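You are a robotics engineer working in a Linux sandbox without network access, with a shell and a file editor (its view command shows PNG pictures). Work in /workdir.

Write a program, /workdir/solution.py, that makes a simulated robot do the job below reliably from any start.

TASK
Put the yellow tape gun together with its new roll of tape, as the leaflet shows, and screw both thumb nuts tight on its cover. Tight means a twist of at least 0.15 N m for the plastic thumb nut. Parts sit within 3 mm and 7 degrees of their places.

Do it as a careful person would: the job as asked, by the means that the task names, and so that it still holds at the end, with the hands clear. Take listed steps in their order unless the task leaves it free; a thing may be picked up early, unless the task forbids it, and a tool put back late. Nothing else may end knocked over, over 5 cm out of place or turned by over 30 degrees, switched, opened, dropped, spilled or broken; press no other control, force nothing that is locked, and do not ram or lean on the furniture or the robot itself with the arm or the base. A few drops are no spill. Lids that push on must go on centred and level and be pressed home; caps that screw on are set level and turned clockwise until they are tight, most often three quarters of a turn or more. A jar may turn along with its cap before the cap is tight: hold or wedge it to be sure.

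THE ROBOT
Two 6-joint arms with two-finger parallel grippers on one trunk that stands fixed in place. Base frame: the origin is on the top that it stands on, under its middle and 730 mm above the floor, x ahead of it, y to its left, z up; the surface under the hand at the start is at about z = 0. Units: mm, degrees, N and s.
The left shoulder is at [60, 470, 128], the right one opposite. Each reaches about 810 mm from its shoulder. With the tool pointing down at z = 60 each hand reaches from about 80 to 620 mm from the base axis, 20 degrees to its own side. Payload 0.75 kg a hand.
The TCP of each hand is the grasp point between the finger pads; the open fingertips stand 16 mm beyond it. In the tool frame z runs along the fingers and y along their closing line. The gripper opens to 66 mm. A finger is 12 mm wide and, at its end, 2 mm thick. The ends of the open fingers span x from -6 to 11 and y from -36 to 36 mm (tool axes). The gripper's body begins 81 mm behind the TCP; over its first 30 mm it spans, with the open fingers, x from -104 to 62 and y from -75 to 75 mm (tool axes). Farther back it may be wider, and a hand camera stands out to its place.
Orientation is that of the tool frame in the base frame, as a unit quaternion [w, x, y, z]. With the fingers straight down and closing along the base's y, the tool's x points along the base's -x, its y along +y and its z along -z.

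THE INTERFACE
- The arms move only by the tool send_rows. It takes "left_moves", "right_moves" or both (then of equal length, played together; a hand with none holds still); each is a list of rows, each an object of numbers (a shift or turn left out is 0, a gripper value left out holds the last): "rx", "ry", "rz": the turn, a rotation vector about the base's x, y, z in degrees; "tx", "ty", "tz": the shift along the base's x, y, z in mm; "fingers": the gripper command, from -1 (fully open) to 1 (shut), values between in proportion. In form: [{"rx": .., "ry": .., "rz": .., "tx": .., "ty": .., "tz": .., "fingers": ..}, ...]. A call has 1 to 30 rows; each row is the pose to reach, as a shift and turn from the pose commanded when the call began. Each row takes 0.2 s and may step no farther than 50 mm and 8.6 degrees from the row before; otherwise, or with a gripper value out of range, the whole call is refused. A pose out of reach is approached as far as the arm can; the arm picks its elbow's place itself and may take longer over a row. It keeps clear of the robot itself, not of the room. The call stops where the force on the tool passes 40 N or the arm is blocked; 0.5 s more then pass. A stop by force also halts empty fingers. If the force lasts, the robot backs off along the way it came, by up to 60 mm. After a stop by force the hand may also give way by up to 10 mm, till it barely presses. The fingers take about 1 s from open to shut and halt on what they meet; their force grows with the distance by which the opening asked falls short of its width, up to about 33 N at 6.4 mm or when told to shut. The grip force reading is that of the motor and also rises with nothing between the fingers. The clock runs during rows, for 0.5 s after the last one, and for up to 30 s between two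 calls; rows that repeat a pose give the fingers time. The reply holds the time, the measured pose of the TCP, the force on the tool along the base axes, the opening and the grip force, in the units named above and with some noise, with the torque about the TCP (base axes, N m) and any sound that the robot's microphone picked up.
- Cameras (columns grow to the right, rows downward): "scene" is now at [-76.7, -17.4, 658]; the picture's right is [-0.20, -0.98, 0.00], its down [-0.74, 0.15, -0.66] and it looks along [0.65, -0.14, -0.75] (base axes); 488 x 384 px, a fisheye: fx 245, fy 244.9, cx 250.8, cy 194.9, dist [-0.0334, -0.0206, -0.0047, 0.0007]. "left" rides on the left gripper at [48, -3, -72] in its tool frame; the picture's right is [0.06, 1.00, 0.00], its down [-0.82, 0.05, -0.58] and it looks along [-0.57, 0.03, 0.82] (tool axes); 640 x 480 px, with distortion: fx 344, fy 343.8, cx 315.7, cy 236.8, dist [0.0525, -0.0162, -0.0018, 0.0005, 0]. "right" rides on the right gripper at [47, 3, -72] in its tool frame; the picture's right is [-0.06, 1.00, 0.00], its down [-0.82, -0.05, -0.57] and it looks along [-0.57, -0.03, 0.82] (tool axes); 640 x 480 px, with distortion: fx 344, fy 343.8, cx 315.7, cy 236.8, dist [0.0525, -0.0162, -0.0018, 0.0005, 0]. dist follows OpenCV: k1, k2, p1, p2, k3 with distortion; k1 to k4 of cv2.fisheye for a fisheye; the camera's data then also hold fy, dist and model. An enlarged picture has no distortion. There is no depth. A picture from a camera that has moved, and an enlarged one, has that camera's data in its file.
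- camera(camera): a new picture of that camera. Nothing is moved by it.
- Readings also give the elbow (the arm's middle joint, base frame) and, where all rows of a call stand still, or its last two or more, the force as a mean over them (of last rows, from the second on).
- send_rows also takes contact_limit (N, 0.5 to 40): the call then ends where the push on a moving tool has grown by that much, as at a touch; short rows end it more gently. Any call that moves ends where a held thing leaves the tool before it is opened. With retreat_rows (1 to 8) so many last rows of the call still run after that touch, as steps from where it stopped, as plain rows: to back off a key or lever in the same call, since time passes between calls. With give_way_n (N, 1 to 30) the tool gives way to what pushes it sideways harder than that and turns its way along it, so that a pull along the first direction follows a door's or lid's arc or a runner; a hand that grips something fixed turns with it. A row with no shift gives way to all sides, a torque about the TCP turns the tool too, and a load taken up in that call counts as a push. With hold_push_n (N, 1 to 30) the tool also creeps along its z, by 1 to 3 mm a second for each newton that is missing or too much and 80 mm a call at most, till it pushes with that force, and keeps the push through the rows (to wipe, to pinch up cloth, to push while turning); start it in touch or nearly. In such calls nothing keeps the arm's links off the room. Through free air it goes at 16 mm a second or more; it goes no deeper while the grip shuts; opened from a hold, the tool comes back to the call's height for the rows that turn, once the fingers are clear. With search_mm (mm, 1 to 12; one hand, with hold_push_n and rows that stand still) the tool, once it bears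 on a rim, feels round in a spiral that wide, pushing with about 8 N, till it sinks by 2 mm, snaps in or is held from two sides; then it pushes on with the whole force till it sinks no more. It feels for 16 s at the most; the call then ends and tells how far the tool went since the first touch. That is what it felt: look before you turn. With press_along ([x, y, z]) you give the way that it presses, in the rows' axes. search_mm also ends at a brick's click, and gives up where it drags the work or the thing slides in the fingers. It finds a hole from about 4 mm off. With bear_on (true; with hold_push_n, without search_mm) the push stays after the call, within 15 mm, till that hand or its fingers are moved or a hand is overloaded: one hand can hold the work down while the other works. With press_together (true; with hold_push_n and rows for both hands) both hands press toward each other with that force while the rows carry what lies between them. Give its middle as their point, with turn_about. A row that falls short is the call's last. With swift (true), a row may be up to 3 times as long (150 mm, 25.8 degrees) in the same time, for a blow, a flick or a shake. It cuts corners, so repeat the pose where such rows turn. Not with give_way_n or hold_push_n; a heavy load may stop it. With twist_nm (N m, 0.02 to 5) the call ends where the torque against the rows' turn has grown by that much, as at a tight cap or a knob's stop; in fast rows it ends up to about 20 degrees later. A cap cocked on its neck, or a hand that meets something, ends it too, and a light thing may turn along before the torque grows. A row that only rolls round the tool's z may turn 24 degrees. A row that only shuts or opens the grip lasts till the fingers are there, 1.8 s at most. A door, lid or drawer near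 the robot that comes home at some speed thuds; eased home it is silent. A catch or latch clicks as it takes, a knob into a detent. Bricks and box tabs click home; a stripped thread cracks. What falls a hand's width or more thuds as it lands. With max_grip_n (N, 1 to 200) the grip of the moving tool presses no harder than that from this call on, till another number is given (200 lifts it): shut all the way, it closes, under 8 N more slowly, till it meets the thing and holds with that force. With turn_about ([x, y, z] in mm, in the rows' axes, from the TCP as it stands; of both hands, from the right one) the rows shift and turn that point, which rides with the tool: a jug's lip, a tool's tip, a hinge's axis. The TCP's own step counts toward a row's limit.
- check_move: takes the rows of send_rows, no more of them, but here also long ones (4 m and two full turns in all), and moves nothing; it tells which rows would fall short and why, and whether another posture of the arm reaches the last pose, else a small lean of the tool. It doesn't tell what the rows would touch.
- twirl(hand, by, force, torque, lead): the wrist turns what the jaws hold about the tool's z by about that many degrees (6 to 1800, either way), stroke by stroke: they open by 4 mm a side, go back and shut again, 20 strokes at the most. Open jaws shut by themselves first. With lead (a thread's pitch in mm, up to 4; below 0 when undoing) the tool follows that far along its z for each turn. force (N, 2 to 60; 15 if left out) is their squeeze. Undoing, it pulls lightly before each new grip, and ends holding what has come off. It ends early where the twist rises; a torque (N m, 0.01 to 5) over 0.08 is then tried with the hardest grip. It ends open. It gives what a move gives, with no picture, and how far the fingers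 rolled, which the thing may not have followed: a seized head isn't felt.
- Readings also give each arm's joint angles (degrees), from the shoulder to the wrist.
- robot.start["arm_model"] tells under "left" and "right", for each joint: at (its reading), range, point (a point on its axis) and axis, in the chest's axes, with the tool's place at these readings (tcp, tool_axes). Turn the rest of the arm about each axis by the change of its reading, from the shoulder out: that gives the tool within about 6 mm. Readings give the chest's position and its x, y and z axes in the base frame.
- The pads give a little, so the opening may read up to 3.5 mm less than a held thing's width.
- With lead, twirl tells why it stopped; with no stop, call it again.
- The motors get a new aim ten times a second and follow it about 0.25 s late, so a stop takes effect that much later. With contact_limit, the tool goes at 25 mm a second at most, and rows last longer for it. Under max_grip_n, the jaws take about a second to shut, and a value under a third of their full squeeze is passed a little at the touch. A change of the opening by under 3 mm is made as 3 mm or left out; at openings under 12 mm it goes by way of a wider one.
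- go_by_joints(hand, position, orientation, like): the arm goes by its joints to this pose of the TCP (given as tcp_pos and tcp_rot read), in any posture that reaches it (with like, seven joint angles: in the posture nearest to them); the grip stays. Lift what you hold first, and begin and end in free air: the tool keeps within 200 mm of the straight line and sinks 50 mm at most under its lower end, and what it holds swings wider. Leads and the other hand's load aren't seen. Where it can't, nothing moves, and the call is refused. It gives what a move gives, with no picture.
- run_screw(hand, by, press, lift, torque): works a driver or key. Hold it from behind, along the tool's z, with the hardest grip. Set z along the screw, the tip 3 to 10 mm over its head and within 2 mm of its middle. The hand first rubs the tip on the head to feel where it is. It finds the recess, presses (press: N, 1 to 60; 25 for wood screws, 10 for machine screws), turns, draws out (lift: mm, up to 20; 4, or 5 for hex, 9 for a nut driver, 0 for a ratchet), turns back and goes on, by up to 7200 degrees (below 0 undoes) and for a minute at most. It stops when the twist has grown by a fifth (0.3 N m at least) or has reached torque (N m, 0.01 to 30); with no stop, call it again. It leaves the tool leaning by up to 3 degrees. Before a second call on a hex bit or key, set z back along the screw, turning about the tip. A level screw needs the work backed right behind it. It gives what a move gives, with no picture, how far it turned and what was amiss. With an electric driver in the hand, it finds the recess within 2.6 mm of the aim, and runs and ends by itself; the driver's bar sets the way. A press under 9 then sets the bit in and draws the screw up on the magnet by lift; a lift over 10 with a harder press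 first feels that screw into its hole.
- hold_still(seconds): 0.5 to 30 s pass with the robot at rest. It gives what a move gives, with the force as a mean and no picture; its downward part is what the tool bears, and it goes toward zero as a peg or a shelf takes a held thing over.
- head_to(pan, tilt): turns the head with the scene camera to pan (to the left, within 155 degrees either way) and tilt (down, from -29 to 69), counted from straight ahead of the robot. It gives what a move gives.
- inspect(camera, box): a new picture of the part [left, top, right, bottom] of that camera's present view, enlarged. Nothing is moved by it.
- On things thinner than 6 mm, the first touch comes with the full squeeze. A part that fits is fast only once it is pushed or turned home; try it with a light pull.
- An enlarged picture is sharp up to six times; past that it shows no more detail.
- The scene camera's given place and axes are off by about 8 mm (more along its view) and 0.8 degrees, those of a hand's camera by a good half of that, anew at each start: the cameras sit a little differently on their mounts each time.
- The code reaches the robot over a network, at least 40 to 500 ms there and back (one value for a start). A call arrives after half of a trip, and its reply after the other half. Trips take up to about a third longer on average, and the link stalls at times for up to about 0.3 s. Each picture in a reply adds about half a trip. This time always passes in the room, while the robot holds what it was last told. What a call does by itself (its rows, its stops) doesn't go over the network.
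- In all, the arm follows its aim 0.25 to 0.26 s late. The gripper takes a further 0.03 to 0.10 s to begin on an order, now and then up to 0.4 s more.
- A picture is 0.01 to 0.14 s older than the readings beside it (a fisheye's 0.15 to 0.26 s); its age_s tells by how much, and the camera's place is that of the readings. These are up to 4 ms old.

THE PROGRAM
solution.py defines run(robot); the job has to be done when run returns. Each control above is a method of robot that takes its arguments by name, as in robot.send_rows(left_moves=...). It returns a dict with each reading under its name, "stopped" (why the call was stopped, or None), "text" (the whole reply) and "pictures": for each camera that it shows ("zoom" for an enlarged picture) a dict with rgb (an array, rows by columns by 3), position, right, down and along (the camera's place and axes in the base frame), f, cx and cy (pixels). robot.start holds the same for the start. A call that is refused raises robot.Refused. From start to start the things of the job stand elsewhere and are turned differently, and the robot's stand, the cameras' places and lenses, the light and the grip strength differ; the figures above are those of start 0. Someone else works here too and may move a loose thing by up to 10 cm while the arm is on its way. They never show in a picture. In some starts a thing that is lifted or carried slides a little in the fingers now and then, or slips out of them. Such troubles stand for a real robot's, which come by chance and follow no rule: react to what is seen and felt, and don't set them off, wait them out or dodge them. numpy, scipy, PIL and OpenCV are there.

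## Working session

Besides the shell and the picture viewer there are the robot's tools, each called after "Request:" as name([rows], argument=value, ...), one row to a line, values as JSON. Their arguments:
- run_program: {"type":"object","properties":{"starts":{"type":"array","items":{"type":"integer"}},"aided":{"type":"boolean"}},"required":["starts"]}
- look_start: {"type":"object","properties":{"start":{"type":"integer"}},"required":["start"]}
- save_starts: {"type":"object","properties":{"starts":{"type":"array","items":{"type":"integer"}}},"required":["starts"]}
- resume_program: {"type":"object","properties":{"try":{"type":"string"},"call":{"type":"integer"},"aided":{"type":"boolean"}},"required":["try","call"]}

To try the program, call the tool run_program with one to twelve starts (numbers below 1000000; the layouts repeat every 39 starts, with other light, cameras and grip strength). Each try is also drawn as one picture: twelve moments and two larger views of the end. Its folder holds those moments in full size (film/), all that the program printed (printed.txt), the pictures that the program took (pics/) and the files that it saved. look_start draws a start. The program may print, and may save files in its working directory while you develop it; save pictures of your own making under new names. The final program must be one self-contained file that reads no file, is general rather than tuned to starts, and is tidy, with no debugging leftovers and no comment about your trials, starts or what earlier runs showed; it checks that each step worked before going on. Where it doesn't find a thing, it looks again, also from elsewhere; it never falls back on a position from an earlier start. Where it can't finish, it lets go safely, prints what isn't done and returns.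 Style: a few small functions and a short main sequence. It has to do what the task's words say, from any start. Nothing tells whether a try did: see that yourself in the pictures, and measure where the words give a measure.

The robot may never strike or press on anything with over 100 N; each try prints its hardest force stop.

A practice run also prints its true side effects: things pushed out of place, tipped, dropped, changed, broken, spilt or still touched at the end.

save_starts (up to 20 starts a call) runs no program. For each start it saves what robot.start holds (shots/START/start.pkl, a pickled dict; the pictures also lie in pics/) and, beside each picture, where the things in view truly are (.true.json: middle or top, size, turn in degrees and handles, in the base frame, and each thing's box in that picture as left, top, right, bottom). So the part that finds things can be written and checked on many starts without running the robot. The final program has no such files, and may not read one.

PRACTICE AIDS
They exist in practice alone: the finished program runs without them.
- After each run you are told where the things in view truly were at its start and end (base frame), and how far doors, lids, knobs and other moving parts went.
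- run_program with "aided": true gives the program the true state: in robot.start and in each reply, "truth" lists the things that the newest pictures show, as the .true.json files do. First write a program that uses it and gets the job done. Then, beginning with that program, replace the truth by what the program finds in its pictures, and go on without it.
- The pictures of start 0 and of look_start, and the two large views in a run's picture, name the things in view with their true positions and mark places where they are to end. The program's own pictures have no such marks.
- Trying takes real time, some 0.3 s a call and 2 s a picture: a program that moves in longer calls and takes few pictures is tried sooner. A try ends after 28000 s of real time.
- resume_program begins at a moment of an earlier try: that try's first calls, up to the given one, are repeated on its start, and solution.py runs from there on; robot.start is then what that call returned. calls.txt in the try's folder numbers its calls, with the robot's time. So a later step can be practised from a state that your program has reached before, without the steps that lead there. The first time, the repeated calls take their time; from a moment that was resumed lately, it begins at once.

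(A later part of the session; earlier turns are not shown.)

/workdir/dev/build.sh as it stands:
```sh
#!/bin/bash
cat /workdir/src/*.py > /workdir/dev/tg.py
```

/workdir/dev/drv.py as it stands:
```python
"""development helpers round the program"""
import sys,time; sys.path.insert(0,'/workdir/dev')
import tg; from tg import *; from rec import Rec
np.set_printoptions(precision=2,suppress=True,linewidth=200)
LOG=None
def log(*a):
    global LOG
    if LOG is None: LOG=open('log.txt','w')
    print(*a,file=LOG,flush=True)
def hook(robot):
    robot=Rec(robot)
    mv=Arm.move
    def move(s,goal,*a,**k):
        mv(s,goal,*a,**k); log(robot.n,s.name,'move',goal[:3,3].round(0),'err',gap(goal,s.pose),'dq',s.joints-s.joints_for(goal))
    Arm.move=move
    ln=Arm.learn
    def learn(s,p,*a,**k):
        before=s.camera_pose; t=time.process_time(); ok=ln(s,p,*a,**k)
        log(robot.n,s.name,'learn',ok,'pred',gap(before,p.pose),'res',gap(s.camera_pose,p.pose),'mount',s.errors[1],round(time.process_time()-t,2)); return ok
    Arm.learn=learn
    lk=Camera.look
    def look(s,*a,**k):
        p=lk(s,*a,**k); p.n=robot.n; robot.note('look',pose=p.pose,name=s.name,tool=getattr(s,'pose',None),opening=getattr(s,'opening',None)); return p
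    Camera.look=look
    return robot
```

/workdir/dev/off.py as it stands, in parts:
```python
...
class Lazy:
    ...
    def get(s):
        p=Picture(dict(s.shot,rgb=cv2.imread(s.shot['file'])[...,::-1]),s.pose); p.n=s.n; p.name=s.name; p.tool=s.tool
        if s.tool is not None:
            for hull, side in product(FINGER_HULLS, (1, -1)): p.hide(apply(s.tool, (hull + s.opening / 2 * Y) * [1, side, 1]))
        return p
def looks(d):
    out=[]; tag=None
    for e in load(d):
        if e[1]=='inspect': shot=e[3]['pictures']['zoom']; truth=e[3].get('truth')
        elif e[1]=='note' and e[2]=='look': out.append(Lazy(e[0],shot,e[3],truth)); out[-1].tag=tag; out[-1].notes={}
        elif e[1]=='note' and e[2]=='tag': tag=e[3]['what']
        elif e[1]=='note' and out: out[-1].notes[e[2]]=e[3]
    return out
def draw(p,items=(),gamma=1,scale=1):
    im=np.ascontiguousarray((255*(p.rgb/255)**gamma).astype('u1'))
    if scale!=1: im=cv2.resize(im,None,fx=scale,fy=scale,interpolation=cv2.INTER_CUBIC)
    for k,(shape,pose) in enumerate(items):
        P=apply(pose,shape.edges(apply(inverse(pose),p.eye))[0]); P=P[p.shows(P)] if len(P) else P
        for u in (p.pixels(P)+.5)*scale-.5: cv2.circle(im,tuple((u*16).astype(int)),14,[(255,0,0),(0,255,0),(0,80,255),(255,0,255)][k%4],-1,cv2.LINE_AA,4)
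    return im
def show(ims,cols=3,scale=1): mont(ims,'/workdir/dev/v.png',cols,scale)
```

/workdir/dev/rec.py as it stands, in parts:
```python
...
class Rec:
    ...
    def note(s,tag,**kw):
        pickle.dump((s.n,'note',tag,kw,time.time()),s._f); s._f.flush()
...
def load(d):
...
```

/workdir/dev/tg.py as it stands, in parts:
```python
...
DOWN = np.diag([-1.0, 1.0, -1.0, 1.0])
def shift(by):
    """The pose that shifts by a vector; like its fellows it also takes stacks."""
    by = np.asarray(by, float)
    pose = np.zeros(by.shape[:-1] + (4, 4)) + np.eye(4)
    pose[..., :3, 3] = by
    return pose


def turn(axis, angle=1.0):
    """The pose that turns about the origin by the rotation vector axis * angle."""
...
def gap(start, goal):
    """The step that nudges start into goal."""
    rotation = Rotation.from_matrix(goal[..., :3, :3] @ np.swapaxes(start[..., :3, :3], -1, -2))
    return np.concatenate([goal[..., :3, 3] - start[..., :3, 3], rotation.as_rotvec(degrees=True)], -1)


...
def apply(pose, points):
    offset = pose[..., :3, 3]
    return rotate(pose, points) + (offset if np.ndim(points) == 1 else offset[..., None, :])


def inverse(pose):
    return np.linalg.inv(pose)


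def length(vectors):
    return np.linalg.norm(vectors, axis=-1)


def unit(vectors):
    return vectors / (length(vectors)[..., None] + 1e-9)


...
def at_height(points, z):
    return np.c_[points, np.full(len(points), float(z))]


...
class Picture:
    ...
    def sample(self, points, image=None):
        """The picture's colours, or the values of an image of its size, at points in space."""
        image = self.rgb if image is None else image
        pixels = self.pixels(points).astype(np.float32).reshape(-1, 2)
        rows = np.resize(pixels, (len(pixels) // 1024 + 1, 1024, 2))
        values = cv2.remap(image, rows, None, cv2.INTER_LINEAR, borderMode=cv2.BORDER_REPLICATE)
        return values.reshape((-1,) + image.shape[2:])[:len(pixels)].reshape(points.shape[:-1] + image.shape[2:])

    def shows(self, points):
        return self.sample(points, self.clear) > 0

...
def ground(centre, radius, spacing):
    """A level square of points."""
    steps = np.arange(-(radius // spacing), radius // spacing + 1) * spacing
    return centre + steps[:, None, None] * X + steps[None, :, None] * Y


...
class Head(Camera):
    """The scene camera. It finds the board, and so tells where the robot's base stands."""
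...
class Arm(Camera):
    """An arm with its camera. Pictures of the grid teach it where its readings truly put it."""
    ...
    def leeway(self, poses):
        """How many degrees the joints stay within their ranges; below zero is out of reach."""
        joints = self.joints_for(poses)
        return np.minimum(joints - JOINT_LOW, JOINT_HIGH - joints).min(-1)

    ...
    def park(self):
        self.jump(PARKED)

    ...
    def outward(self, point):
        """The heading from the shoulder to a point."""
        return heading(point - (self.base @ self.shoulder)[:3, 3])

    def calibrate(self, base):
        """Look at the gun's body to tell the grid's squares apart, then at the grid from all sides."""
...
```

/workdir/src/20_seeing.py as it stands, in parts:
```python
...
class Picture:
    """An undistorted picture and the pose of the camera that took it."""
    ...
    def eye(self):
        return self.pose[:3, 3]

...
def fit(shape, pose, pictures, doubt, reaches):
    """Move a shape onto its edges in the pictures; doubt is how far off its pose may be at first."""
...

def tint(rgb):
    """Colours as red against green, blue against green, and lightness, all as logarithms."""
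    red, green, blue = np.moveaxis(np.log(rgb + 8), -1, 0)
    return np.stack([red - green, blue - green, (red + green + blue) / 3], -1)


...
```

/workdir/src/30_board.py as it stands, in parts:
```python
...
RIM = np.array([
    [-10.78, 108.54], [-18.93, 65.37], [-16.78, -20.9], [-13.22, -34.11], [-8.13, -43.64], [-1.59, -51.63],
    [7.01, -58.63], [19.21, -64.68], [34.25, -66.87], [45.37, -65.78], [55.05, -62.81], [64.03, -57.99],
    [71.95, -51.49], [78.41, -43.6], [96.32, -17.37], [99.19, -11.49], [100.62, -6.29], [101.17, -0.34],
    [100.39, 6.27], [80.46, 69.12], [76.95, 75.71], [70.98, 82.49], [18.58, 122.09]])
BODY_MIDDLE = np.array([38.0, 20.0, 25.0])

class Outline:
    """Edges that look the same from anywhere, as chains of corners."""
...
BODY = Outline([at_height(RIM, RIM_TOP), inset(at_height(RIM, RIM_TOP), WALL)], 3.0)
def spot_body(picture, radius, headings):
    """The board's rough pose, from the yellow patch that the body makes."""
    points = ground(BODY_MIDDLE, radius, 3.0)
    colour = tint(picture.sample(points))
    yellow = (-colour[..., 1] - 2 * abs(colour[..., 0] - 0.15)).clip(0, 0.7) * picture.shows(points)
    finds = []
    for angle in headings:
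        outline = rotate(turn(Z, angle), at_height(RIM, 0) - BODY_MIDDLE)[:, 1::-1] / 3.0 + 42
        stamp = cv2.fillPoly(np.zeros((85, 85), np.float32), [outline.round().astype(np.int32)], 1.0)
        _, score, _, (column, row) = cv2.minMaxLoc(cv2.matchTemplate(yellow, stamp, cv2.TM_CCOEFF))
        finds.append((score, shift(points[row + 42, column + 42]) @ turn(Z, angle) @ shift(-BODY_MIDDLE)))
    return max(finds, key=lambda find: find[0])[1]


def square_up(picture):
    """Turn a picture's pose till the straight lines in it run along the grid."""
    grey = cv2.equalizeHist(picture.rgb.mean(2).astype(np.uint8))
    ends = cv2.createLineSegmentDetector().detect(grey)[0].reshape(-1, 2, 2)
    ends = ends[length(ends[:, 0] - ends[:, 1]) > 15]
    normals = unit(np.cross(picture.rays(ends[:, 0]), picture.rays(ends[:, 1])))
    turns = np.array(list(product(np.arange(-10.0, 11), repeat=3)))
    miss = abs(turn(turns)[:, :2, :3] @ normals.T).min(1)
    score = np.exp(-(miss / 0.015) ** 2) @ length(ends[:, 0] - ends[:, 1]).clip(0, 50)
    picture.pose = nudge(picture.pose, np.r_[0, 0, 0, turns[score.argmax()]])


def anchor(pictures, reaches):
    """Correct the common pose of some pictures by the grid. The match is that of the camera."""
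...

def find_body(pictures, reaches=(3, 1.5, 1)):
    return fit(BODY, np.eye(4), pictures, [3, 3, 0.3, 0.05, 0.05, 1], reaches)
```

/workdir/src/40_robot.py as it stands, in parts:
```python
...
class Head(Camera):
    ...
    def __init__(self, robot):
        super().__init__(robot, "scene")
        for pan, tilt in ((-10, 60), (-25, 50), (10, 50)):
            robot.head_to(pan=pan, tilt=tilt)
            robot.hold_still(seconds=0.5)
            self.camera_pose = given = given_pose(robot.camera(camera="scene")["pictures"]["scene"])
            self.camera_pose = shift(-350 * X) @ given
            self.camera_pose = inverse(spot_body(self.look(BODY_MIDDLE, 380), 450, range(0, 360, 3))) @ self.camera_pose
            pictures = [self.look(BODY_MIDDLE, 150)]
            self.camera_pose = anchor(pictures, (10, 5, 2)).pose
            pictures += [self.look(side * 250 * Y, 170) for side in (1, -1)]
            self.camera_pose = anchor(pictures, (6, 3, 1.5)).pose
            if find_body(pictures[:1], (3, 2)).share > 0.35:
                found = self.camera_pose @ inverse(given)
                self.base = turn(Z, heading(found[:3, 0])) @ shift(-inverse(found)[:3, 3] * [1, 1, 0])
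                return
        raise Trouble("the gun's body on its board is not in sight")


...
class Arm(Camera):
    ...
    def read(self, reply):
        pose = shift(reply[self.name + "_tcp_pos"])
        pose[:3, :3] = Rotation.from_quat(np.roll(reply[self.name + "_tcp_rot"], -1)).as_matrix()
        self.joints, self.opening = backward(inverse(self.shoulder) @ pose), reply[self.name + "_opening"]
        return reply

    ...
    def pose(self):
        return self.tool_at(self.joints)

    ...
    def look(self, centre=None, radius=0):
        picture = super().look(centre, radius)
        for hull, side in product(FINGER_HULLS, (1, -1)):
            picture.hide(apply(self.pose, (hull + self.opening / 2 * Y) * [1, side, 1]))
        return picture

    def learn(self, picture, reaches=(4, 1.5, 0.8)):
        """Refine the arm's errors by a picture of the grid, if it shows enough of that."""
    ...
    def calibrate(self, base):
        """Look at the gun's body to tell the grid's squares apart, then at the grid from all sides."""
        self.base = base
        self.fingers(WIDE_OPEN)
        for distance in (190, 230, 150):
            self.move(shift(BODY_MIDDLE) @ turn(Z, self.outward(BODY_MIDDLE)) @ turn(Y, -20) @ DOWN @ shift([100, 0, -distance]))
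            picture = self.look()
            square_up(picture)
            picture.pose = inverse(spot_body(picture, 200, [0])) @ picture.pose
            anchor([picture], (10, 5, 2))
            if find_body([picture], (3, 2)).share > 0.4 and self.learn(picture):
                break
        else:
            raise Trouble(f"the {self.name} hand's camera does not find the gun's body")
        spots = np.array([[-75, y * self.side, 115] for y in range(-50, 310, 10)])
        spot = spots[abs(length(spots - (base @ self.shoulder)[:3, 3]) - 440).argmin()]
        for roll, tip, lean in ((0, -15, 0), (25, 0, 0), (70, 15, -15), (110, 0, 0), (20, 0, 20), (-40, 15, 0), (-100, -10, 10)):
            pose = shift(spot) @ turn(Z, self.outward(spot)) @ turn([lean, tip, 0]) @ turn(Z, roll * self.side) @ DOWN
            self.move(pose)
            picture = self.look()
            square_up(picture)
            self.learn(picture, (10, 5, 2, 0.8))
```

View /workdir/dev/v.png

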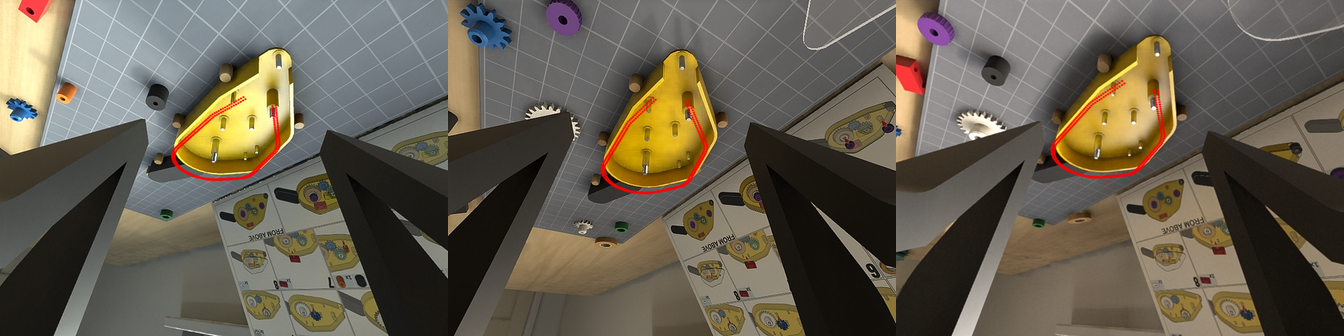

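```bash
cd /workdir; python3 - <<'E'
import re
s=open('src/30_board.py').read()
s=s[:s.index('def find_body')]+'''def find_body(picture, guess, reaches=(3, 1.5, 1)):
    return fit(BODY, guess, [picture], [2, 2, 0.3, 0.05, 0.05, 0.5], reaches)


def register(picture):
    """Correct a picture's rough pose by the grid, whose squares the gun's body tells apart."""
    square_up(picture)
    rough, matches = picture.pose, []
    for x, y in product((-6.25, 6.25), repeat=2):
        picture.pose = shift([x, y, 0]) @ rough
        matches.append(anchor([picture], (10, 5, 2)))
    picture.pose = best_of(matches).pose
    body = best_of(find_body(picture, shift([x, y, 0]), (2.5,)) for x, y in product(range(-75, 76, 25), repeat=2))
    picture.pose = shift(-25 * (body.pose[:3, 3] / 25).round()) @ picture.pose
    return body.share > 0.42


'''
open('src/30_board.py','w').write(s)
s=open('src/20_seeing.py').read()
s=s.replace('''def tint(rgb):''','''def best_of(matches):
    return max(matches, key=lambda match: match.share)


def tint(rgb):''')
open('src/20_seeing.py','w').write(s)
s=open('src/40_robot.py').read()
a=s.index("            pictures = [self.look(BODY_MIDDLE, 150)]"); b=s.index("                found = self.camera_pose")
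s=s[:a]+'''            picture = self.look(BODY_MIDDLE, 150)
            if register(picture):
                self.camera_pose = picture.pose
                self.camera_pose = anchor([picture, self.look(250 * Y, 170), self.look(-250 * Y, 170)], (6, 3, 1.5)).pose
'''+s[b:]
a=s.index("            square_up(picture)\n            picture.pose = inverse(spot"); b=s.index("                break\n        else:")
s=s[:a]+"            if register(picture) and self.learn(picture):\n"+s[b:]
open('src/40_robot.py','w').write(s)
E
bash dev/build.sh
cat > dev/t2.py <<'E'
from off import *
bo=tg.best_of
def best(ms):
    ms=list(ms); print('   ',np.sort([m.share for m in ms])[::-1][:3],end=''); return bo(ms)
tg.best_of=best
for s in (0,9,5):
  for l in looks(f'runs/011_start{s}')[1::4]:
    p=l.get(); T=p.pose; t=time.time()
    print(s,l.name,register(p),gap(T,p.pose),round(time.time()-t,2))
def fing(o):
    ch=[]
    for s in (1,-1):
        c=np.array([[-1.5-.357*40,4,15.9-40],[-1.5,0,15.9],[8.55,0,15.9]]); d=np.array([[8.55,1.58,15.9],[8.55+.195*30,1.58+.451*30,15.9-30]])
        ch+=[(k+Y*o/2)*[1,s,1] for k in (c,d)]
    return Outline(ch,1.)
views,_,_=pickle.load(open('dev/views.pkl','rb'))
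for s in views:
  for h in ('left','right'):
    R=[]
    for v in [v for v in views[s] if v['h']==h][::2]:
        p=Picture(dict(v,rgb=cv2.imread(v['file'])[...,::-1]),v['Mfit'])
        m=fit(fing(v['opening']),np.eye(4),[p],[3,3,3,.5,.5,.5],(2,1,.5)); R.append(np.r_[gap(np.eye(4),m.pose),m.share,v['opening']])
    R=np.array(R); print(s,h,np.median(R[R[:,7]>50],0),np.median(R[R[:,7]<50],0)[:6],R.std(0)[:3])
for h in ('left','right'):
    R=[]
    for l in looks('runs/011_start3')[-15:]:
        if l.name==h:
            p=l.get(); m=fit(fing(l.opening),l.tool,[Picture(dict(l.shot,rgb=p.rgb),l.pose)],[3,3,3,.5,.5,.5],(3,2,1,.5)); R.append(apply(inverse(m.pose),p.eye))
    print(h,np.array(R)[-3:].mean(0))
E
python3 dev/t2.py
```

```text
    [0.6  0.6  0.57]    [0.95 0.39 0.31]0 scene True [-10.23 -19.64  -1.05  -0.06  -0.6    2.6 ] 0.32
    [0.57 0.57 0.22]    [0.99 0.31 0.27]0 left True [-23.57  -7.71  -3.35  -4.56   2.29   4.84] 0.24
    [0.59 0.59 0.59]    [0.92 0.32 0.3 ]9 scene True [ -3.63 -17.96  -0.87  -0.31  -0.05   2.73] 0.26
    [0.65 0.65 0.56]    [0.99 0.31 0.31]9 left True [ 6.53  3.5  -2.49  1.13 -0.17 -0.8 ] 0.26
    [0.6  0.56 0.54]    [0.31 0.29 0.28]5 scene False [69.61 -3.46 -2.94  0.2   0.99  9.57] 0.25
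    [0.8  0.11 0.1 ]    [0.42 0.38 0.37]5 scene False [262.23  -1.4   -6.86   0.19   0.41  12.53] 0.18
    [0.66 0.66 0.65]    [0.99 0.4  0.34]5 scene True [ 23.57 -24.22  -3.41  -0.25   0.98   3.58] 0.24
    [0.57 0.57 0.48]    [1.   0.33 0.29]5 left True [ 5.31 -3.35 -0.07 -2.51  0.65  0.24] 0.23
0 left [-0.05 -0.79  0.34  0.18  0.01  0.25  0.99 65.8 ] [-0.25 -0.78  0.75  0.22 -0.1   0.39] [0.3  0.05 0.64]
0 right [ 0.19  0.72  0.03 -0.05  0.07 -0.24  0.98 65.8 ] [ 0.12  0.72  0.23 -0.06 -0.06 -0.31] [0.35 0.08 0.83]
3 left [-0.51  0.34  0.75  0.24  0.12  0.42  0.99 66.  ] [-0.51  0.32  0.72  0.32  0.06  0.59] [0.19 0.03 0.45]
3 right [ 0.47 -0.25  0.11 -0.17  0.09  0.07  0.98 66.  ] [ 0.38 -0.26  0.25 -0.24 -0.01 -0.14] [0.25 0.03 0.61]
9 left [-0.96 -0.32  0.84  0.22  0.12  0.23  0.99 66.  ] [-1.31 -0.34  1.64  0.3   0.01  0.43] [0.3  0.02 0.69]
9 right [ 0.45  0.32 -0.43 -0.26  0.1   0.08  0.97 66.  ] [ 0.34  0.29 -0.27 -0.28 -0.02 -0.04] [0.26 0.04 0.58]
5 left [-0.83 -0.52  0.17  0.24  0.04  0.13  0.99 66.  ] [-1.1  -0.52  0.67  0.29 -0.05  0.32] [0.2  0.03 0.43]
5 right [ 0.52  0.22 -1.   -0.15  0.04  0.29  0.98 66.  ] [ 0.22  0.17 -0.34 -0.23 -0.1  -0.01] [0.27 0.05 0.65]
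left [ 48.76  -1.23 -73.37]
right [ 45.58   3.81 -70.09]
```

```bash
cd /workdir; python3 - <<'E'
s=open('src/30_board.py').read()
s=s.replace("at_height(RIM, 0) - BODY_MIDDLE)[:, 1::-1] / 3.0 + 42","at_height([*RIM, [8, 133], [-9, 131]], 0) - BODY_MIDDLE)[:, 1::-1] / 3.0 + 42")
s=s.replace("BODY_MIDDLE = np.array([38.0, 20.0, 25.0])","BODY_MIDDLE = np.array([38.0, 25.0, 25.0])")
s=s.replace("turns = np.array(list(product(np.arange(-10.0, 11), repeat=3)))","turns = np.array(list(product(range(-9, 10), range(-9, 10), range(-15, 16))))")
s=s.replace("body.share > 0.42","body.share > 0.6")
open('src/30_board.py','w').write(s)
E
bash dev/build.sh
cat > solution.py <<'E'
import sys; sys.path.insert(0,'/workdir/dev')
from drv import *
def run(robot):
    robot=hook(robot)
    arms=[Arm(robot,n) for n in('left','right')]
    head=Head(robot); B=np.array([345,-30,0.])
    for arm in arms:
        arm.calibrate(head.base); arm.park()
        truth=robot.camera(camera='scene')['truth']+[dict(name='guide roller',centre=[262,-343,21],size=[14,14,19])]
        for t in truth:
            if not any(k in t['name'] for k in('gear','roll','spool','guard','cover','nut')): continue
            if (t['centre'][1]>0)!=(arm.name=='left'): continue
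            c=t['centre']-B; robot.note('tag',what=t); cover='cover' in t['name']
            views=((0,40,45),(0,-60,45),(-100,-20,45),(100,-20,45))
            if cover: views=((0,30,150),(0,-20,80),(-100,0,130),(-100,20,60),(100,0,130),(100,20,60))
            for roll,x,z in views:
                pose=shift(c)@turn(Z,arm.outward(c)+roll)@DOWN@shift([-x,0,-z])
                if arm.leeway(pose)<0: continue
                if length((pose-arm.pose)[:2,3])>80: arm.move(shift(50*Z)@arm.pose); arm.move(shift(50*Z)@pose)
                arm.move(pose); arm.learn(arm.look())
                arm.look(c,70 if cover else length(t['size'][1:])*.6)
                if cover and z>100:
                    for d in (1,-1): arm.look(c+d*60*turn(Z,t['yaw'])[:3,0],65)
        arm.move(shift(60*Z)@arm.pose); arm.park()
    arm=arms[0]
    for name,c in (('reel',(35.18,-14.67,35)),('nosestud',(29.19,89.34,35)),('idler',(16.98,24.48,24)),('guide',(-.8,63.34,24)),('nose',(1.19,121.34,24)),('guard',(82.15,14.33,20))):
        c=np.array(c); robot.note('tag',what=dict(name=name))
        for roll,tip,x,z in ((0,-30,10,75),):
            pose=shift(c)@turn(Z,arm.outward(c)+roll)@turn(Y,tip)@DOWN@shift([-x,0,-z])
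            arm.move(pose); arm.learn(arm.look()); arm.look(c,22 if c[2]>30 else 15)
E
```

```text
(no output)
```

Request:
run_program(starts=[3], aided=true)

```text
start 3: the program ran to its end; ended at 556 s after 316 calls; force stops 0; side effects: none; picture: runs/012_start3/film.png
truly, at the start (base frame, mm): large reel gear middle [271.0, -408.0, 22.0], turned 86.0 degrees; idler gear middle [237.0, -33.0, 22.0], turned -32.0 degrees; small winding gear middle [345.0, -265.0, 22.0], turned -90.0 degrees; adhesive tape roll middle [369.0, -401.0, 17.0], turned -118.0 degrees; take-up spool middle [453.0, -356.0, 18.0], turned 119.0 degrees; guide roller middle [262.0, -343.0, 21.0], turned -2.0 degrees; nose roller middle [242.0, -178.0, 21.0], turned 108.0 degrees; reel guard middle [159.0, -134.0, 9.0], turned -95.0 degrees; tape gun cover middle [340.0, 286.0, 19.0], turned 154.0 degrees; plastic thumb nut middle [191.0, 261.0, 16.0], turned 130.0 degrees; plastic thumb nut middle [266.0, 90.0, 16.0], turned -104.0 degrees; grey project board middle [345.0, -30.0, 13.0], turned -90.0 degrees; tape gun body middle [386.0, -42.0, 30.0], turned -90.0 degrees; tape gun leaflet middle [610.0, -30.0, 133.0], turned -90.0 degrees; white tray middle [230.0, -630.0, 14.0], turned -90.0 degrees
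truly, at the end (base frame, mm): large reel gear middle [271.0, -408.0, 22.0], turned 86.0 degrees; idler gear middle [254.0, 52.0, 22.0], turned -28.0 degrees; small winding gear middle [345.0, -265.0, 22.0], turned -90.0 degrees; adhesive tape roll middle [369.0, -401.0, 17.0], turned -118.0 degrees; take-up spool middle [453.0, -356.0, 18.0], turned 119.0 degrees; nose roller middle [242.0, -178.0, 21.0], turned 108.0 degrees; reel guard middle [159.0, -134.0, 9.0], turned -95.0 degrees; tape gun cover middle [340.0, 286.0, 19.0], turned 154.0 degrees; plastic thumb nut middle [191.0, 261.0, 16.0], turned 130.0 degrees; plastic thumb nut middle [266.0, 90.0, 16.0], turned -104.0 degrees; tape gun body middle [386.0, -42.0, 30.0], turned -90.0 degrees; grey project board middle [345.0, -30.0, 13.0], turned -90.0 degrees; tape gun leaflet middle [610.0, -30.0, 133.0], turned -90.0 degrees; white tray middle [230.0, -630.0, 14.0], turned -90.0 degrees; paint pot middle [60.0, -640.0, 24.0], turned -90.0 degrees
```

```bash
cd /workdir; cat > dev/t2.py <<'E'
from off import *
L=[l for l in looks('runs/012_start3') if l.tag and l.shot['f']>360]
print([(i,l.tag['name'][:9]) for i,l in enumerate(L)])
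seen={}
for l in L: seen.setdefault(l.tag['name'],[]).append(l)
show([draw(v[min(1,len(v)-1)].get(),gamma=.8) for k,v in seen.items() if len(v)>1 and 'cover' not in k],3,.9)
E
python3 dev/t2.py; grep learn runs/012_start3/log.txt | cut -c1-130 | tail -42 | awk 'NR%2'
```

```text
[(0, 'tape gun '), (1, 'tape gun '), (2, 'tape gun '), (3, 'tape gun '), (4, 'tape gun '), (5, 'tape gun '), (6, 'tape gun '), (7, 'tape gun '), (8, 'tape gun '), (9, 'tape gun '), (10, 'tape gun '), (11, 'tape gun '), (12, 'plastic t'), (13, 'plastic t'), (14, 'plastic t'), (15, 'plastic t'), (16, 'plastic t'), (17, 'plastic t'), (18, 'plastic t'), (19, 'plastic t'), (20, 'large ree'), (21, 'large ree'), (22, 'large ree'), (23, 'large ree'), (24, 'idler gea'), (25, 'idler gea'), (26, 'idler gea'), (27, 'idler gea'), (28, 'small win'), (29, 'small win'), (30, 'small win'), (31, 'small win'), (32, 'adhesive '), (33, 'adhesive '), (34, 'adhesive '), (35, 'adhesive '), (36, 'take-up s'), (37, 'take-up s'), (38, 'take-up s'), (39, 'take-up s'), (40, 'guide rol'), (41, 'guide rol'), (42, 'guide rol'), (43, 'guide rol'), (44, 'nose roll'), (45, 'nose roll'), (46, 'nose roll'), (47, 'nose roll'), (48, 'reel guar'), (49, 'reel guar'), (50, 'reel guar'), (51, 'reel guar'), (52, 'guide rol'), (53, 'guide rol'), (54, 'guide rol'), (55, 'guide rol'), (56, 'reel'), (57, 'nosestud'), (58, 'idler'), (59, 'guide'), (60, 'nose'), (61, 'guard')]
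122 right learn True pred [-0.89 -0.5   0.41 -0.23 -0.11  0.06] res [-0.07 -0.07  0.02  0.   -0.03  0.03] mount [-2.88  1.13  1.49
131 right learn True pred [-0.02  0.45 -0.15 -0.11  0.01 -0.03] res [-0.    0.37 -0.13 -0.12  0.01 -0.02] mount [-2.86  1.1   1.44
141 right learn True pred [ 0.04 -0.19  0.02  0.06  0.02  0.04] res [ 0.04 -0.15 -0.    0.05  0.01  0.04] mount [-2.84  1.11  1.48
150 right learn True pred [ 0.16  0.18 -0.01 -0.05  0.1  -0.05] res [ 0.12  0.14 -0.01 -0.04  0.08 -0.04] mount [-2.83  1.13  1.53
161 right learn True pred [-0.25  0.01  0.04  0.02 -0.    0.02] res [-0.21  0.01  0.04  0.01 -0.    0.01] mount [-2.82  1.12  1.53
170 right learn True pred [ 0.02  0.12  0.07 -0.07  0.04  0.02] res [ 0.02  0.08  0.07 -0.06  0.03  0.01] mount [-2.8   1.11  1.56
181 right learn True pred [-0.37 -0.19 -0.03  0.14 -0.06  0.06] res [-0.32 -0.21 -0.05  0.14 -0.06  0.06] mount [-2.8   1.09  1.54
190 right learn True pred [ 0.01  0.45 -0.16 -0.25  0.04 -0.08] res [ 0.02  0.47 -0.16 -0.25  0.04 -0.07] mount [-2.8   1.09  1.56
201 right learn True pred [-0.5   0.05  0.18 -0.04 -0.08  0.03] res [-0.44  0.09  0.16 -0.04 -0.08  0.02] mount [-2.82  1.09  1.5 
210 right learn True pred [-0.12  0.34  0.05 -0.11  0.02  0.01] res [-0.1   0.31  0.03 -0.11  0.02  0.01] mount [-2.81  1.08  1.53
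221 right learn True pred [-0.   -0.24 -0.    0.04  0.03  0.  ] res [ 0.01 -0.22 -0.01  0.03  0.02  0.  ] mount [-2.81  1.09  1.53
230 right learn True pred [ 0.07  0.06 -0.09 -0.04 -0.    0.  ] res [ 0.06  0.06 -0.09 -0.04 -0.    0.  ] mount [-2.82  1.09  1.48
240 right learn True pred [ 0.24 -0.16 -0.07  0.08  0.06  0.04] res [ 0.23 -0.14 -0.07  0.07  0.06  0.03] mount [-2.8   1.09  1.5 
249 right learn True pred [-0.14 -0.02 -0.18 -0.02 -0.01  0.01] res [-0.12 -0.02 -0.17 -0.01 -0.01  0.  ] mount [-2.8   1.08  1.49
260 right learn True pred [-0.1   0.11  0.12 -0.02  0.06  0.05] res [-0.09  0.09  0.12 -0.02  0.05  0.04] mount [-2.8   1.09  1.51
269 right learn True pred [ 0.08 -0.06 -0.25  0.07  0.04  0.02] res [ 0.08 -0.05 -0.24  0.07  0.03  0.02] mount [-2.8   1.09  1.5 
280 right learn True pred [ 0.15  0.16 -0.07 -0.01 -0.03 -0.04] res [ 0.13  0.14 -0.06 -0.01 -0.02 -0.04] mount [-2.8   1.09  1.52
289 right learn True pred [ 0.15  0.03 -0.1  -0.07  0.03 -0.03] res [ 0.14  0.03 -0.09 -0.07  0.03 -0.03] mount [-2.8   1.1   1.52
300 left learn True pred [-0.14 -0.27 -0.35 -0.07 -0.03  0.09] res [-0.15 -0.2  -0.31 -0.05 -0.03  0.08] mount [ 1.47  2.09 -3.3  
306 left learn True pred [-0.07 -0.23  0.01  0.08 -0.01 -0.03] res [-0.08 -0.19 -0.    0.06 -0.02 -0.03] mount [ 1.48  2.09 -3.32 
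312 left learn True pred [-0.03 -0.09  0.25  0.05  0.08 -0.12] res [-0.02 -0.07  0.22  0.04  0.07 -0.11] mount [ 1.47  2.08 -3.18 
```

View /workdir/dev/v.png

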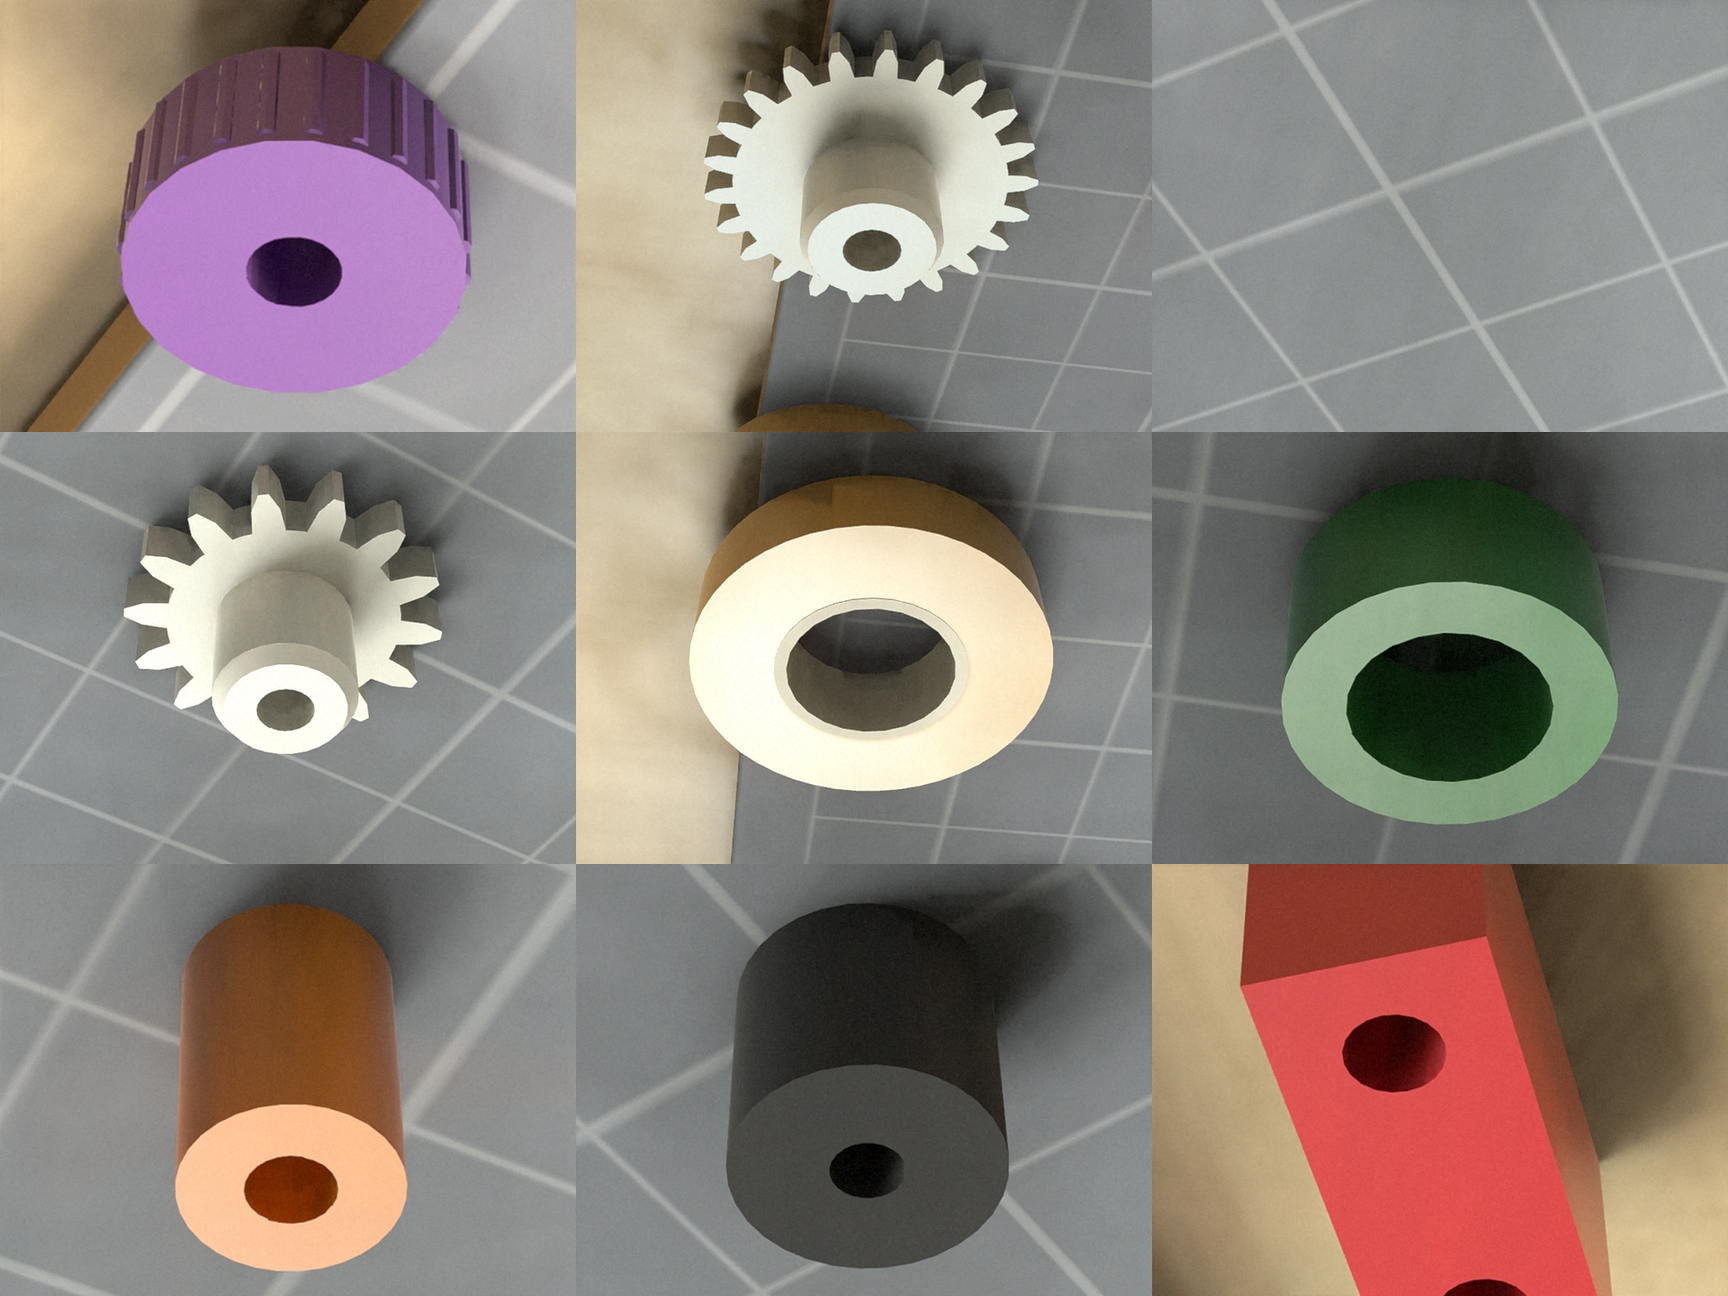

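```bash
cd /workdir; cat > dev/t2.py <<'E'
from off import *
L=[l for l in looks('runs/012_start3') if l.tag and l.shot['f']>360]
show([draw(L[i].get(),gamma=.9) for i in (56,57,58,59,60,61,0,3,7)],3,.75)
E
python3 dev/t2.py
```

```text
(no output)
```

View /workdir/dev/v.png

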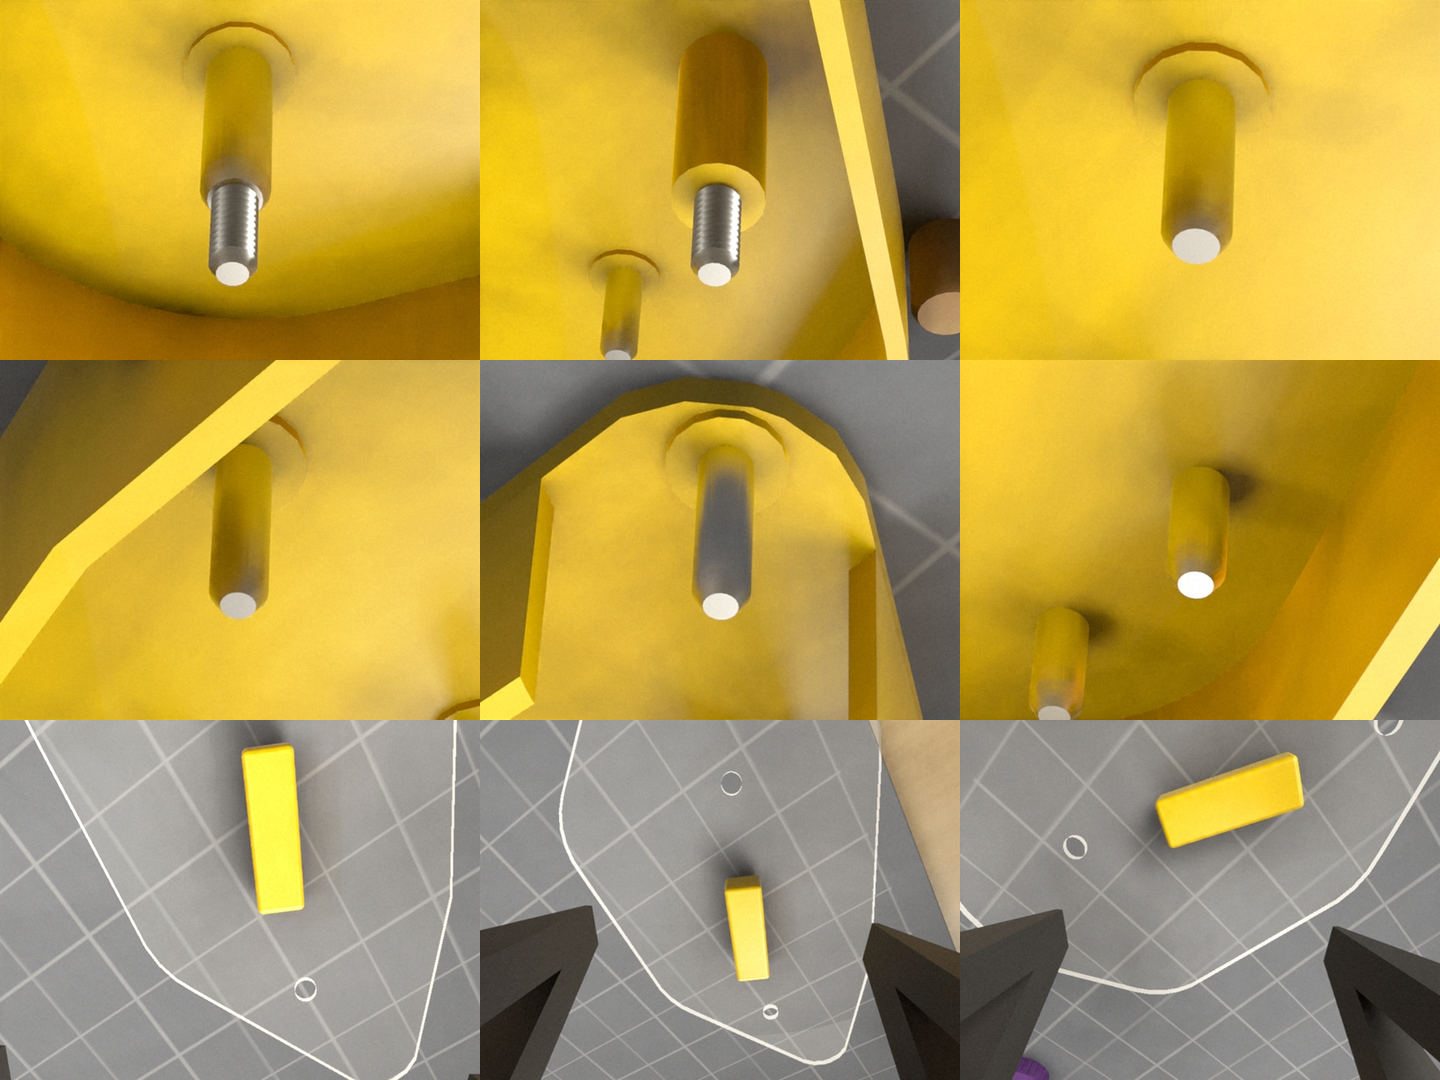

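```bash
cd /workdir; cat > dev/m1.py <<'E'
from off import *
from scipy.signal import find_peaks
A=looks('runs/012_start3'); G={}
for i,l in enumerate(A):
    if not l.tag: continue
    if l.shot['f']<352 and abs(l.shot['cx']-316)<8: w=l.get(); m=anchor([w],(2,1,.6)); T=m.pose if m.count>40 and abs(gap(l.pose,m.pose)[:3]).max()<1 else None; wide=l
    else:
        if T is not None: l.pose=T
        wide.pose=l.pose; l.wide=wide
        G.setdefault(l.tag['name']+str(l.tag.get('centre',[''])[0]),[]).append(l)
def ring(r,z,n=48,c=(0,0)):
    a=np.linspace(0,2*np.pi,n+1); return np.c_[r*np.cos(a)+c[0],r*np.sin(a)+c[1],0*a+z]
if __name__=='__main__':
  for k,ls in G.items():
    t=ls[0].tag
    r={'large':(9.5,4.3),'small':(6.5,3.3),'adhes':(27,12.3),'take-':(14.5,8.8),'guide':(7,2.85),'nose ':(10.5,2.85),'plast':(12,3.3)}.get(k[:5])
    if not r or 'centre' not in t: continue
    P=[l.get() for l in ls]; top=11+t['size'][2]; c=np.r_[np.array(t['centre'][:2])-[345,-30],top]
    m=fit(Outline([ring(x,0) for x in r],9),shift(c),P,[2,2,2,.01,.01,.01],(2,1.5,1.5,1)); c=m.pose[:3,3]
    R=np.arange(1.5,r[0]+1,.02); out=[]
    for p in P[:4]:
        pr=np.median(p.sample(c+R[:,None,None]*ring(1,0,96)),1); g=length(gaussian_filter1d(pr,4,axis=0,order=1)); out.append(R[find_peaks(g,height=.12*g.max(),distance=15)[0]].round(2).tolist())
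    print(k,c,out)
    if 'gear' in k:
        n=22 if 'large' in k else 14; best=[]
        for z in np.arange(14,20,.1):
            I=np.array([p.sample(ground(np.r_[c[:2],z],n*1.25+3,.2)).mean(-1) for p in P]); B=I>np.percentile(I,75,axis=(1,2))[:,None,None]*.88
            best.append((B.all(0).sum(),z))
        z=max(best)[1]; print('  disc top',z)
        a=np.radians(np.arange(0,360,.1)); 
        for rr in np.arange(n*1.25-3.5,n*1.25+2.8,.5):
            I=P[0].sample(np.r_[c[:2],z]+rr*np.c_[np.cos(a),np.sin(a),0*a]).mean(-1); th=np.percentile(P[0].rgb.mean(-1),95)*.8
            print('  ',rr-n*1.25,round((I>th).mean()*2*np.pi*rr/n,2),end=';')
        I=P[0].sample(np.r_[c[:2],z]+n*1.25*np.c_[np.cos(a),np.sin(a),0*a]).mean(-1); F=np.fft.rfft(I); j=abs(F[5:]).argmax()+5; print('teeth',j,'phase',-np.degrees(np.angle(F[j]))/j%(360/j),t['yaw']%(360/j))
        for z in (20,24,28,29,29.5,30,30.5,31):
            o=[]
            for p in P[1:]:
                side=unit(np.cross(Z,p.eye-c)); R=np.arange(r[0]-.5,r[0]+3.5,.02); D=length((p.eye-c)[:2])
                for s in(1,-1):
                    g=length(gaussian_filter1d(p.sample(np.r_[c[:2],z]+s*R[:,None]*side),5,axis=0,order=1)); x=R[g.argmax()]; o.append(x*D/np.hypot(x,D))
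            print('  ',z,round(np.median(o),2),end=';')
        print()
E
python3 dev/m1.py
```

```text
plastic thumb nut191.0 [-153.59  291.05   21.26] [[3.3, 12.02], [3.3, 12.02], [2.48, 3.3, 12.14], [3.3, 12.0]]
plastic thumb nut266.0 [-78.68 120.25  21.23] [[3.3, 12.04], [3.32, 12.0], [3.3, 11.96], [3.3, 11.98]]
large reel gear271.0 [ -74.15 -377.42   33.1 ] [[3.88, 4.28, 4.74], [4.72], [4.74, 9.86], [3.96, 4.42, 5.28, 9.82, 10.14]]
  disc top 17.19999999999999
   -3.5 6.48;   -3.0 6.01;   -2.5 4.69;   -2.0 4.62;   -1.5 4.57;   -1.0 4.53;   -0.5 4.48;   0.0 4.42;   0.5 4.28;   1.0 4.04;   1.5 3.79;   2.0 3.49;   2.5 2.86;teeth 22 phase 4.236430775035512 4.181818181818183
   20 12.0;   24 11.78;   28 10.58;   29 10.43;   29.5 10.5;   30 10.55;   30.5 10.53;   31 10.52;
small winding gear345.0 [   0.17 -234.63   32.25] [[2.52, 3.32], [3.32, 7.12], [3.32, 7.12], [3.32, 7.2]]
  disc top 17.29999999999999
   -3.5 5.6;   -3.0 4.45;   -2.5 4.17;   -2.0 4.13;   -1.5 4.1;   -1.0 4.06;   -0.5 4.04;   0.0 4.0;   0.5 3.71;   1.0 3.34;   1.5 3.02;   2.0 2.7;   2.5 1.82;teeth 14 phase 13.352030072893417 12.857142857142861
   20 8.41;   24 8.48;   28 8.57;   29 6.93;   29.5 7.05;   30 7.84;   30.5 7.82;   31 8.1;
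adhesive tape roll369.0 [  24.15 -370.61   23.74] [[12.6, 14.48, 26.94], [12.56, 14.64, 26.98], [12.52, 14.5, 27.0], [12.5, 14.46, 26.92]]
take-up spool453.0 [ 108.11 -325.53   25.54] [[7.14, 8.86, 14.38], [8.84, 14.42], [8.84, 14.4, 15.1], [8.86, 14.48, 14.94]]
guide roller262.0 [ -82.71 -312.62   30.23] [[2.22, 2.84, 7.06], [2.84, 7.0], [2.82, 7.02], [2.82, 7.14]]
nose roller242.0 [-102.72 -147.63   30.25] [[2.82, 10.56, 11.12], [2.78, 10.54], [2.82, 10.56], [2.4, 2.72, 10.58]]
guide roller262 [ -82.7  -312.63   30.24] [[2.14, 2.84, 7.04], [2.84, 7.0], [2.82, 7.02], [2.82, 7.18]]
```

```bash
cd /workdir; cat > dev/m2.py <<'E'
from m1 import *
def ortho(p,c,R,px=480):
    im=np.ascontiguousarray(p.sample(ground(np.array(c,float),R,2*R/px)[::-1,::-1]).astype('u1')); return im
def radial(P,c,r):
    m=fit(Outline([ring(x,0) for x in r],9),shift(c),P,[2,2,.2,.01,.01,.01],(2,1.5,1.5,1)); c=m.pose[:3,3]
    R=np.arange(1.5,r[0]+2.5,.02); out=[]
    for p in P[:4]:
        pr=np.median(p.sample(c+R[:,None,None]*ring(1,0,96)),1); g=length(gaussian_filter1d(pr,4,axis=0,order=1)); out.append(R[find_peaks(g,height=.12*g.max(),distance=25)[0]].round(2).tolist())
    print(c,out); return c
ims=[]
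P=[l.get() for l in G['large reel gear271.0']]; c=radial(P,[-74,-377.6,32.2],(10.5,4.3))
def rings(im,R,rs):
    for r in rs: cv2.circle(im,(240*16,240*16),int(r/R*240*16),(255,0,0),1,cv2.LINE_AA,4)
    return im
ims.append(rings(ortho(P[0],[*c[:2],17.2],32),32,(12,24.4,27.5,30)))
P=[l.get() for l in G['small winding gear345.0']]; ims.append(rings(ortho(P[0],[.17,-234.63,17.2],22),22,(8.5,14.4,17.5,20)))
c=np.array([-91,82,32.2]); P=sorted([l for l in A if l.name=='left' and l.tag],key=lambda l:length(l.pose[:3,3]-c)); P=[p for p in (l.get() for l in P[:14]) if p.shows(c+ring(15,-8)).all()]
c=radial(P,c,(5.5,3.3)); ims.append(rings(ortho(P[0],[*c[:2],17.2],22),22,(7,11.9,15,17.5)))
P=[l.get() for l in G['reel guard159.0']]
box=lambda a,b,z:np.array([[a,b,z],[-a,b,z],[-a,-b,z],[a,-b,z],[a,b,z]],float)
sh=Outline([box(18,7,0),ring(2.9,0,24,(11,0)),ring(2.9,0,24,(-11,0))],2)
m=fit(sh,shift([-186,-104,18])@turn(Z,-95),P,[2]*6,(2,1,1,.6)); print(m.pose[:3,3],m.share)
def scan(p,pose,a,b):
    t=np.arange(0,length(b-a),.02); g=length(gaussian_filter1d(p.sample(apply(pose,a+t[:,None]*unit(b-a))),5,axis=0,order=1)); return (t[find_peaks(g,height=.2*g.max(),distance=25)[0]]+a@unit(b-a)).round(2)
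for p in P: print(scan(p,m.pose,-21*X,21*X),scan(p,m.pose,11*X-10*Y,11*X+10*Y))
ls=G['tape gun cover340.0']; P=[l.get() for l in ls]+[l.wide.get() for l in ls]
T=shift([-5,316,12.7])@turn(Z,154); xs=np.arange(-105,105,.15); ys=np.arange(66,-66,-.15)
W=apply(T,(xs[None,:,None]*X+ys[:,None,None]*Y)); S=0;N=0
for p in P:
    k=p.shows(W)[...,None]; S=S+p.sample(W)*k; N=N+k
im=(S/np.maximum(N,1)).astype('u1')
top=np.hstack([i[:480,:466] for i in ims]); cv2.imwrite('dev/v.png',np.vstack([top,im[:,:top.shape[1]]])[...,::-1])
E
python3 dev/m2.py
```

```text
[ -73.74 -377.59   32.23] [[3.82, 4.8], [4.8, 10.6], [4.8, 10.68], [4.64, 10.64]]
[-90.93  81.22  32.28] [[1.74, 2.6, 3.1, 3.88, 4.5, 5.58, 6.1, 6.82, 7.36, 7.9], [1.72, 2.46, 3.5, 4.56, 5.54, 6.34, 6.92, 7.78], [1.6, 2.34, 3.22, 3.8, 4.66, 5.16, 5.84, 6.54, 7.8]]
[-185.69 -103.67   18.22] 0.8992248062015504
[-8.1] [-8.86  5.64  8.36]
[-8.12  8.02 13.9  17.98] [-7.16 -3.08  2.84  6.92]
[-14.    -8.12   7.98  13.84  17.92] [-6.88 -2.78  3.1 ]
[-13.84  -7.94   8.12  14.04] [-6.96 -2.9   2.98]
```

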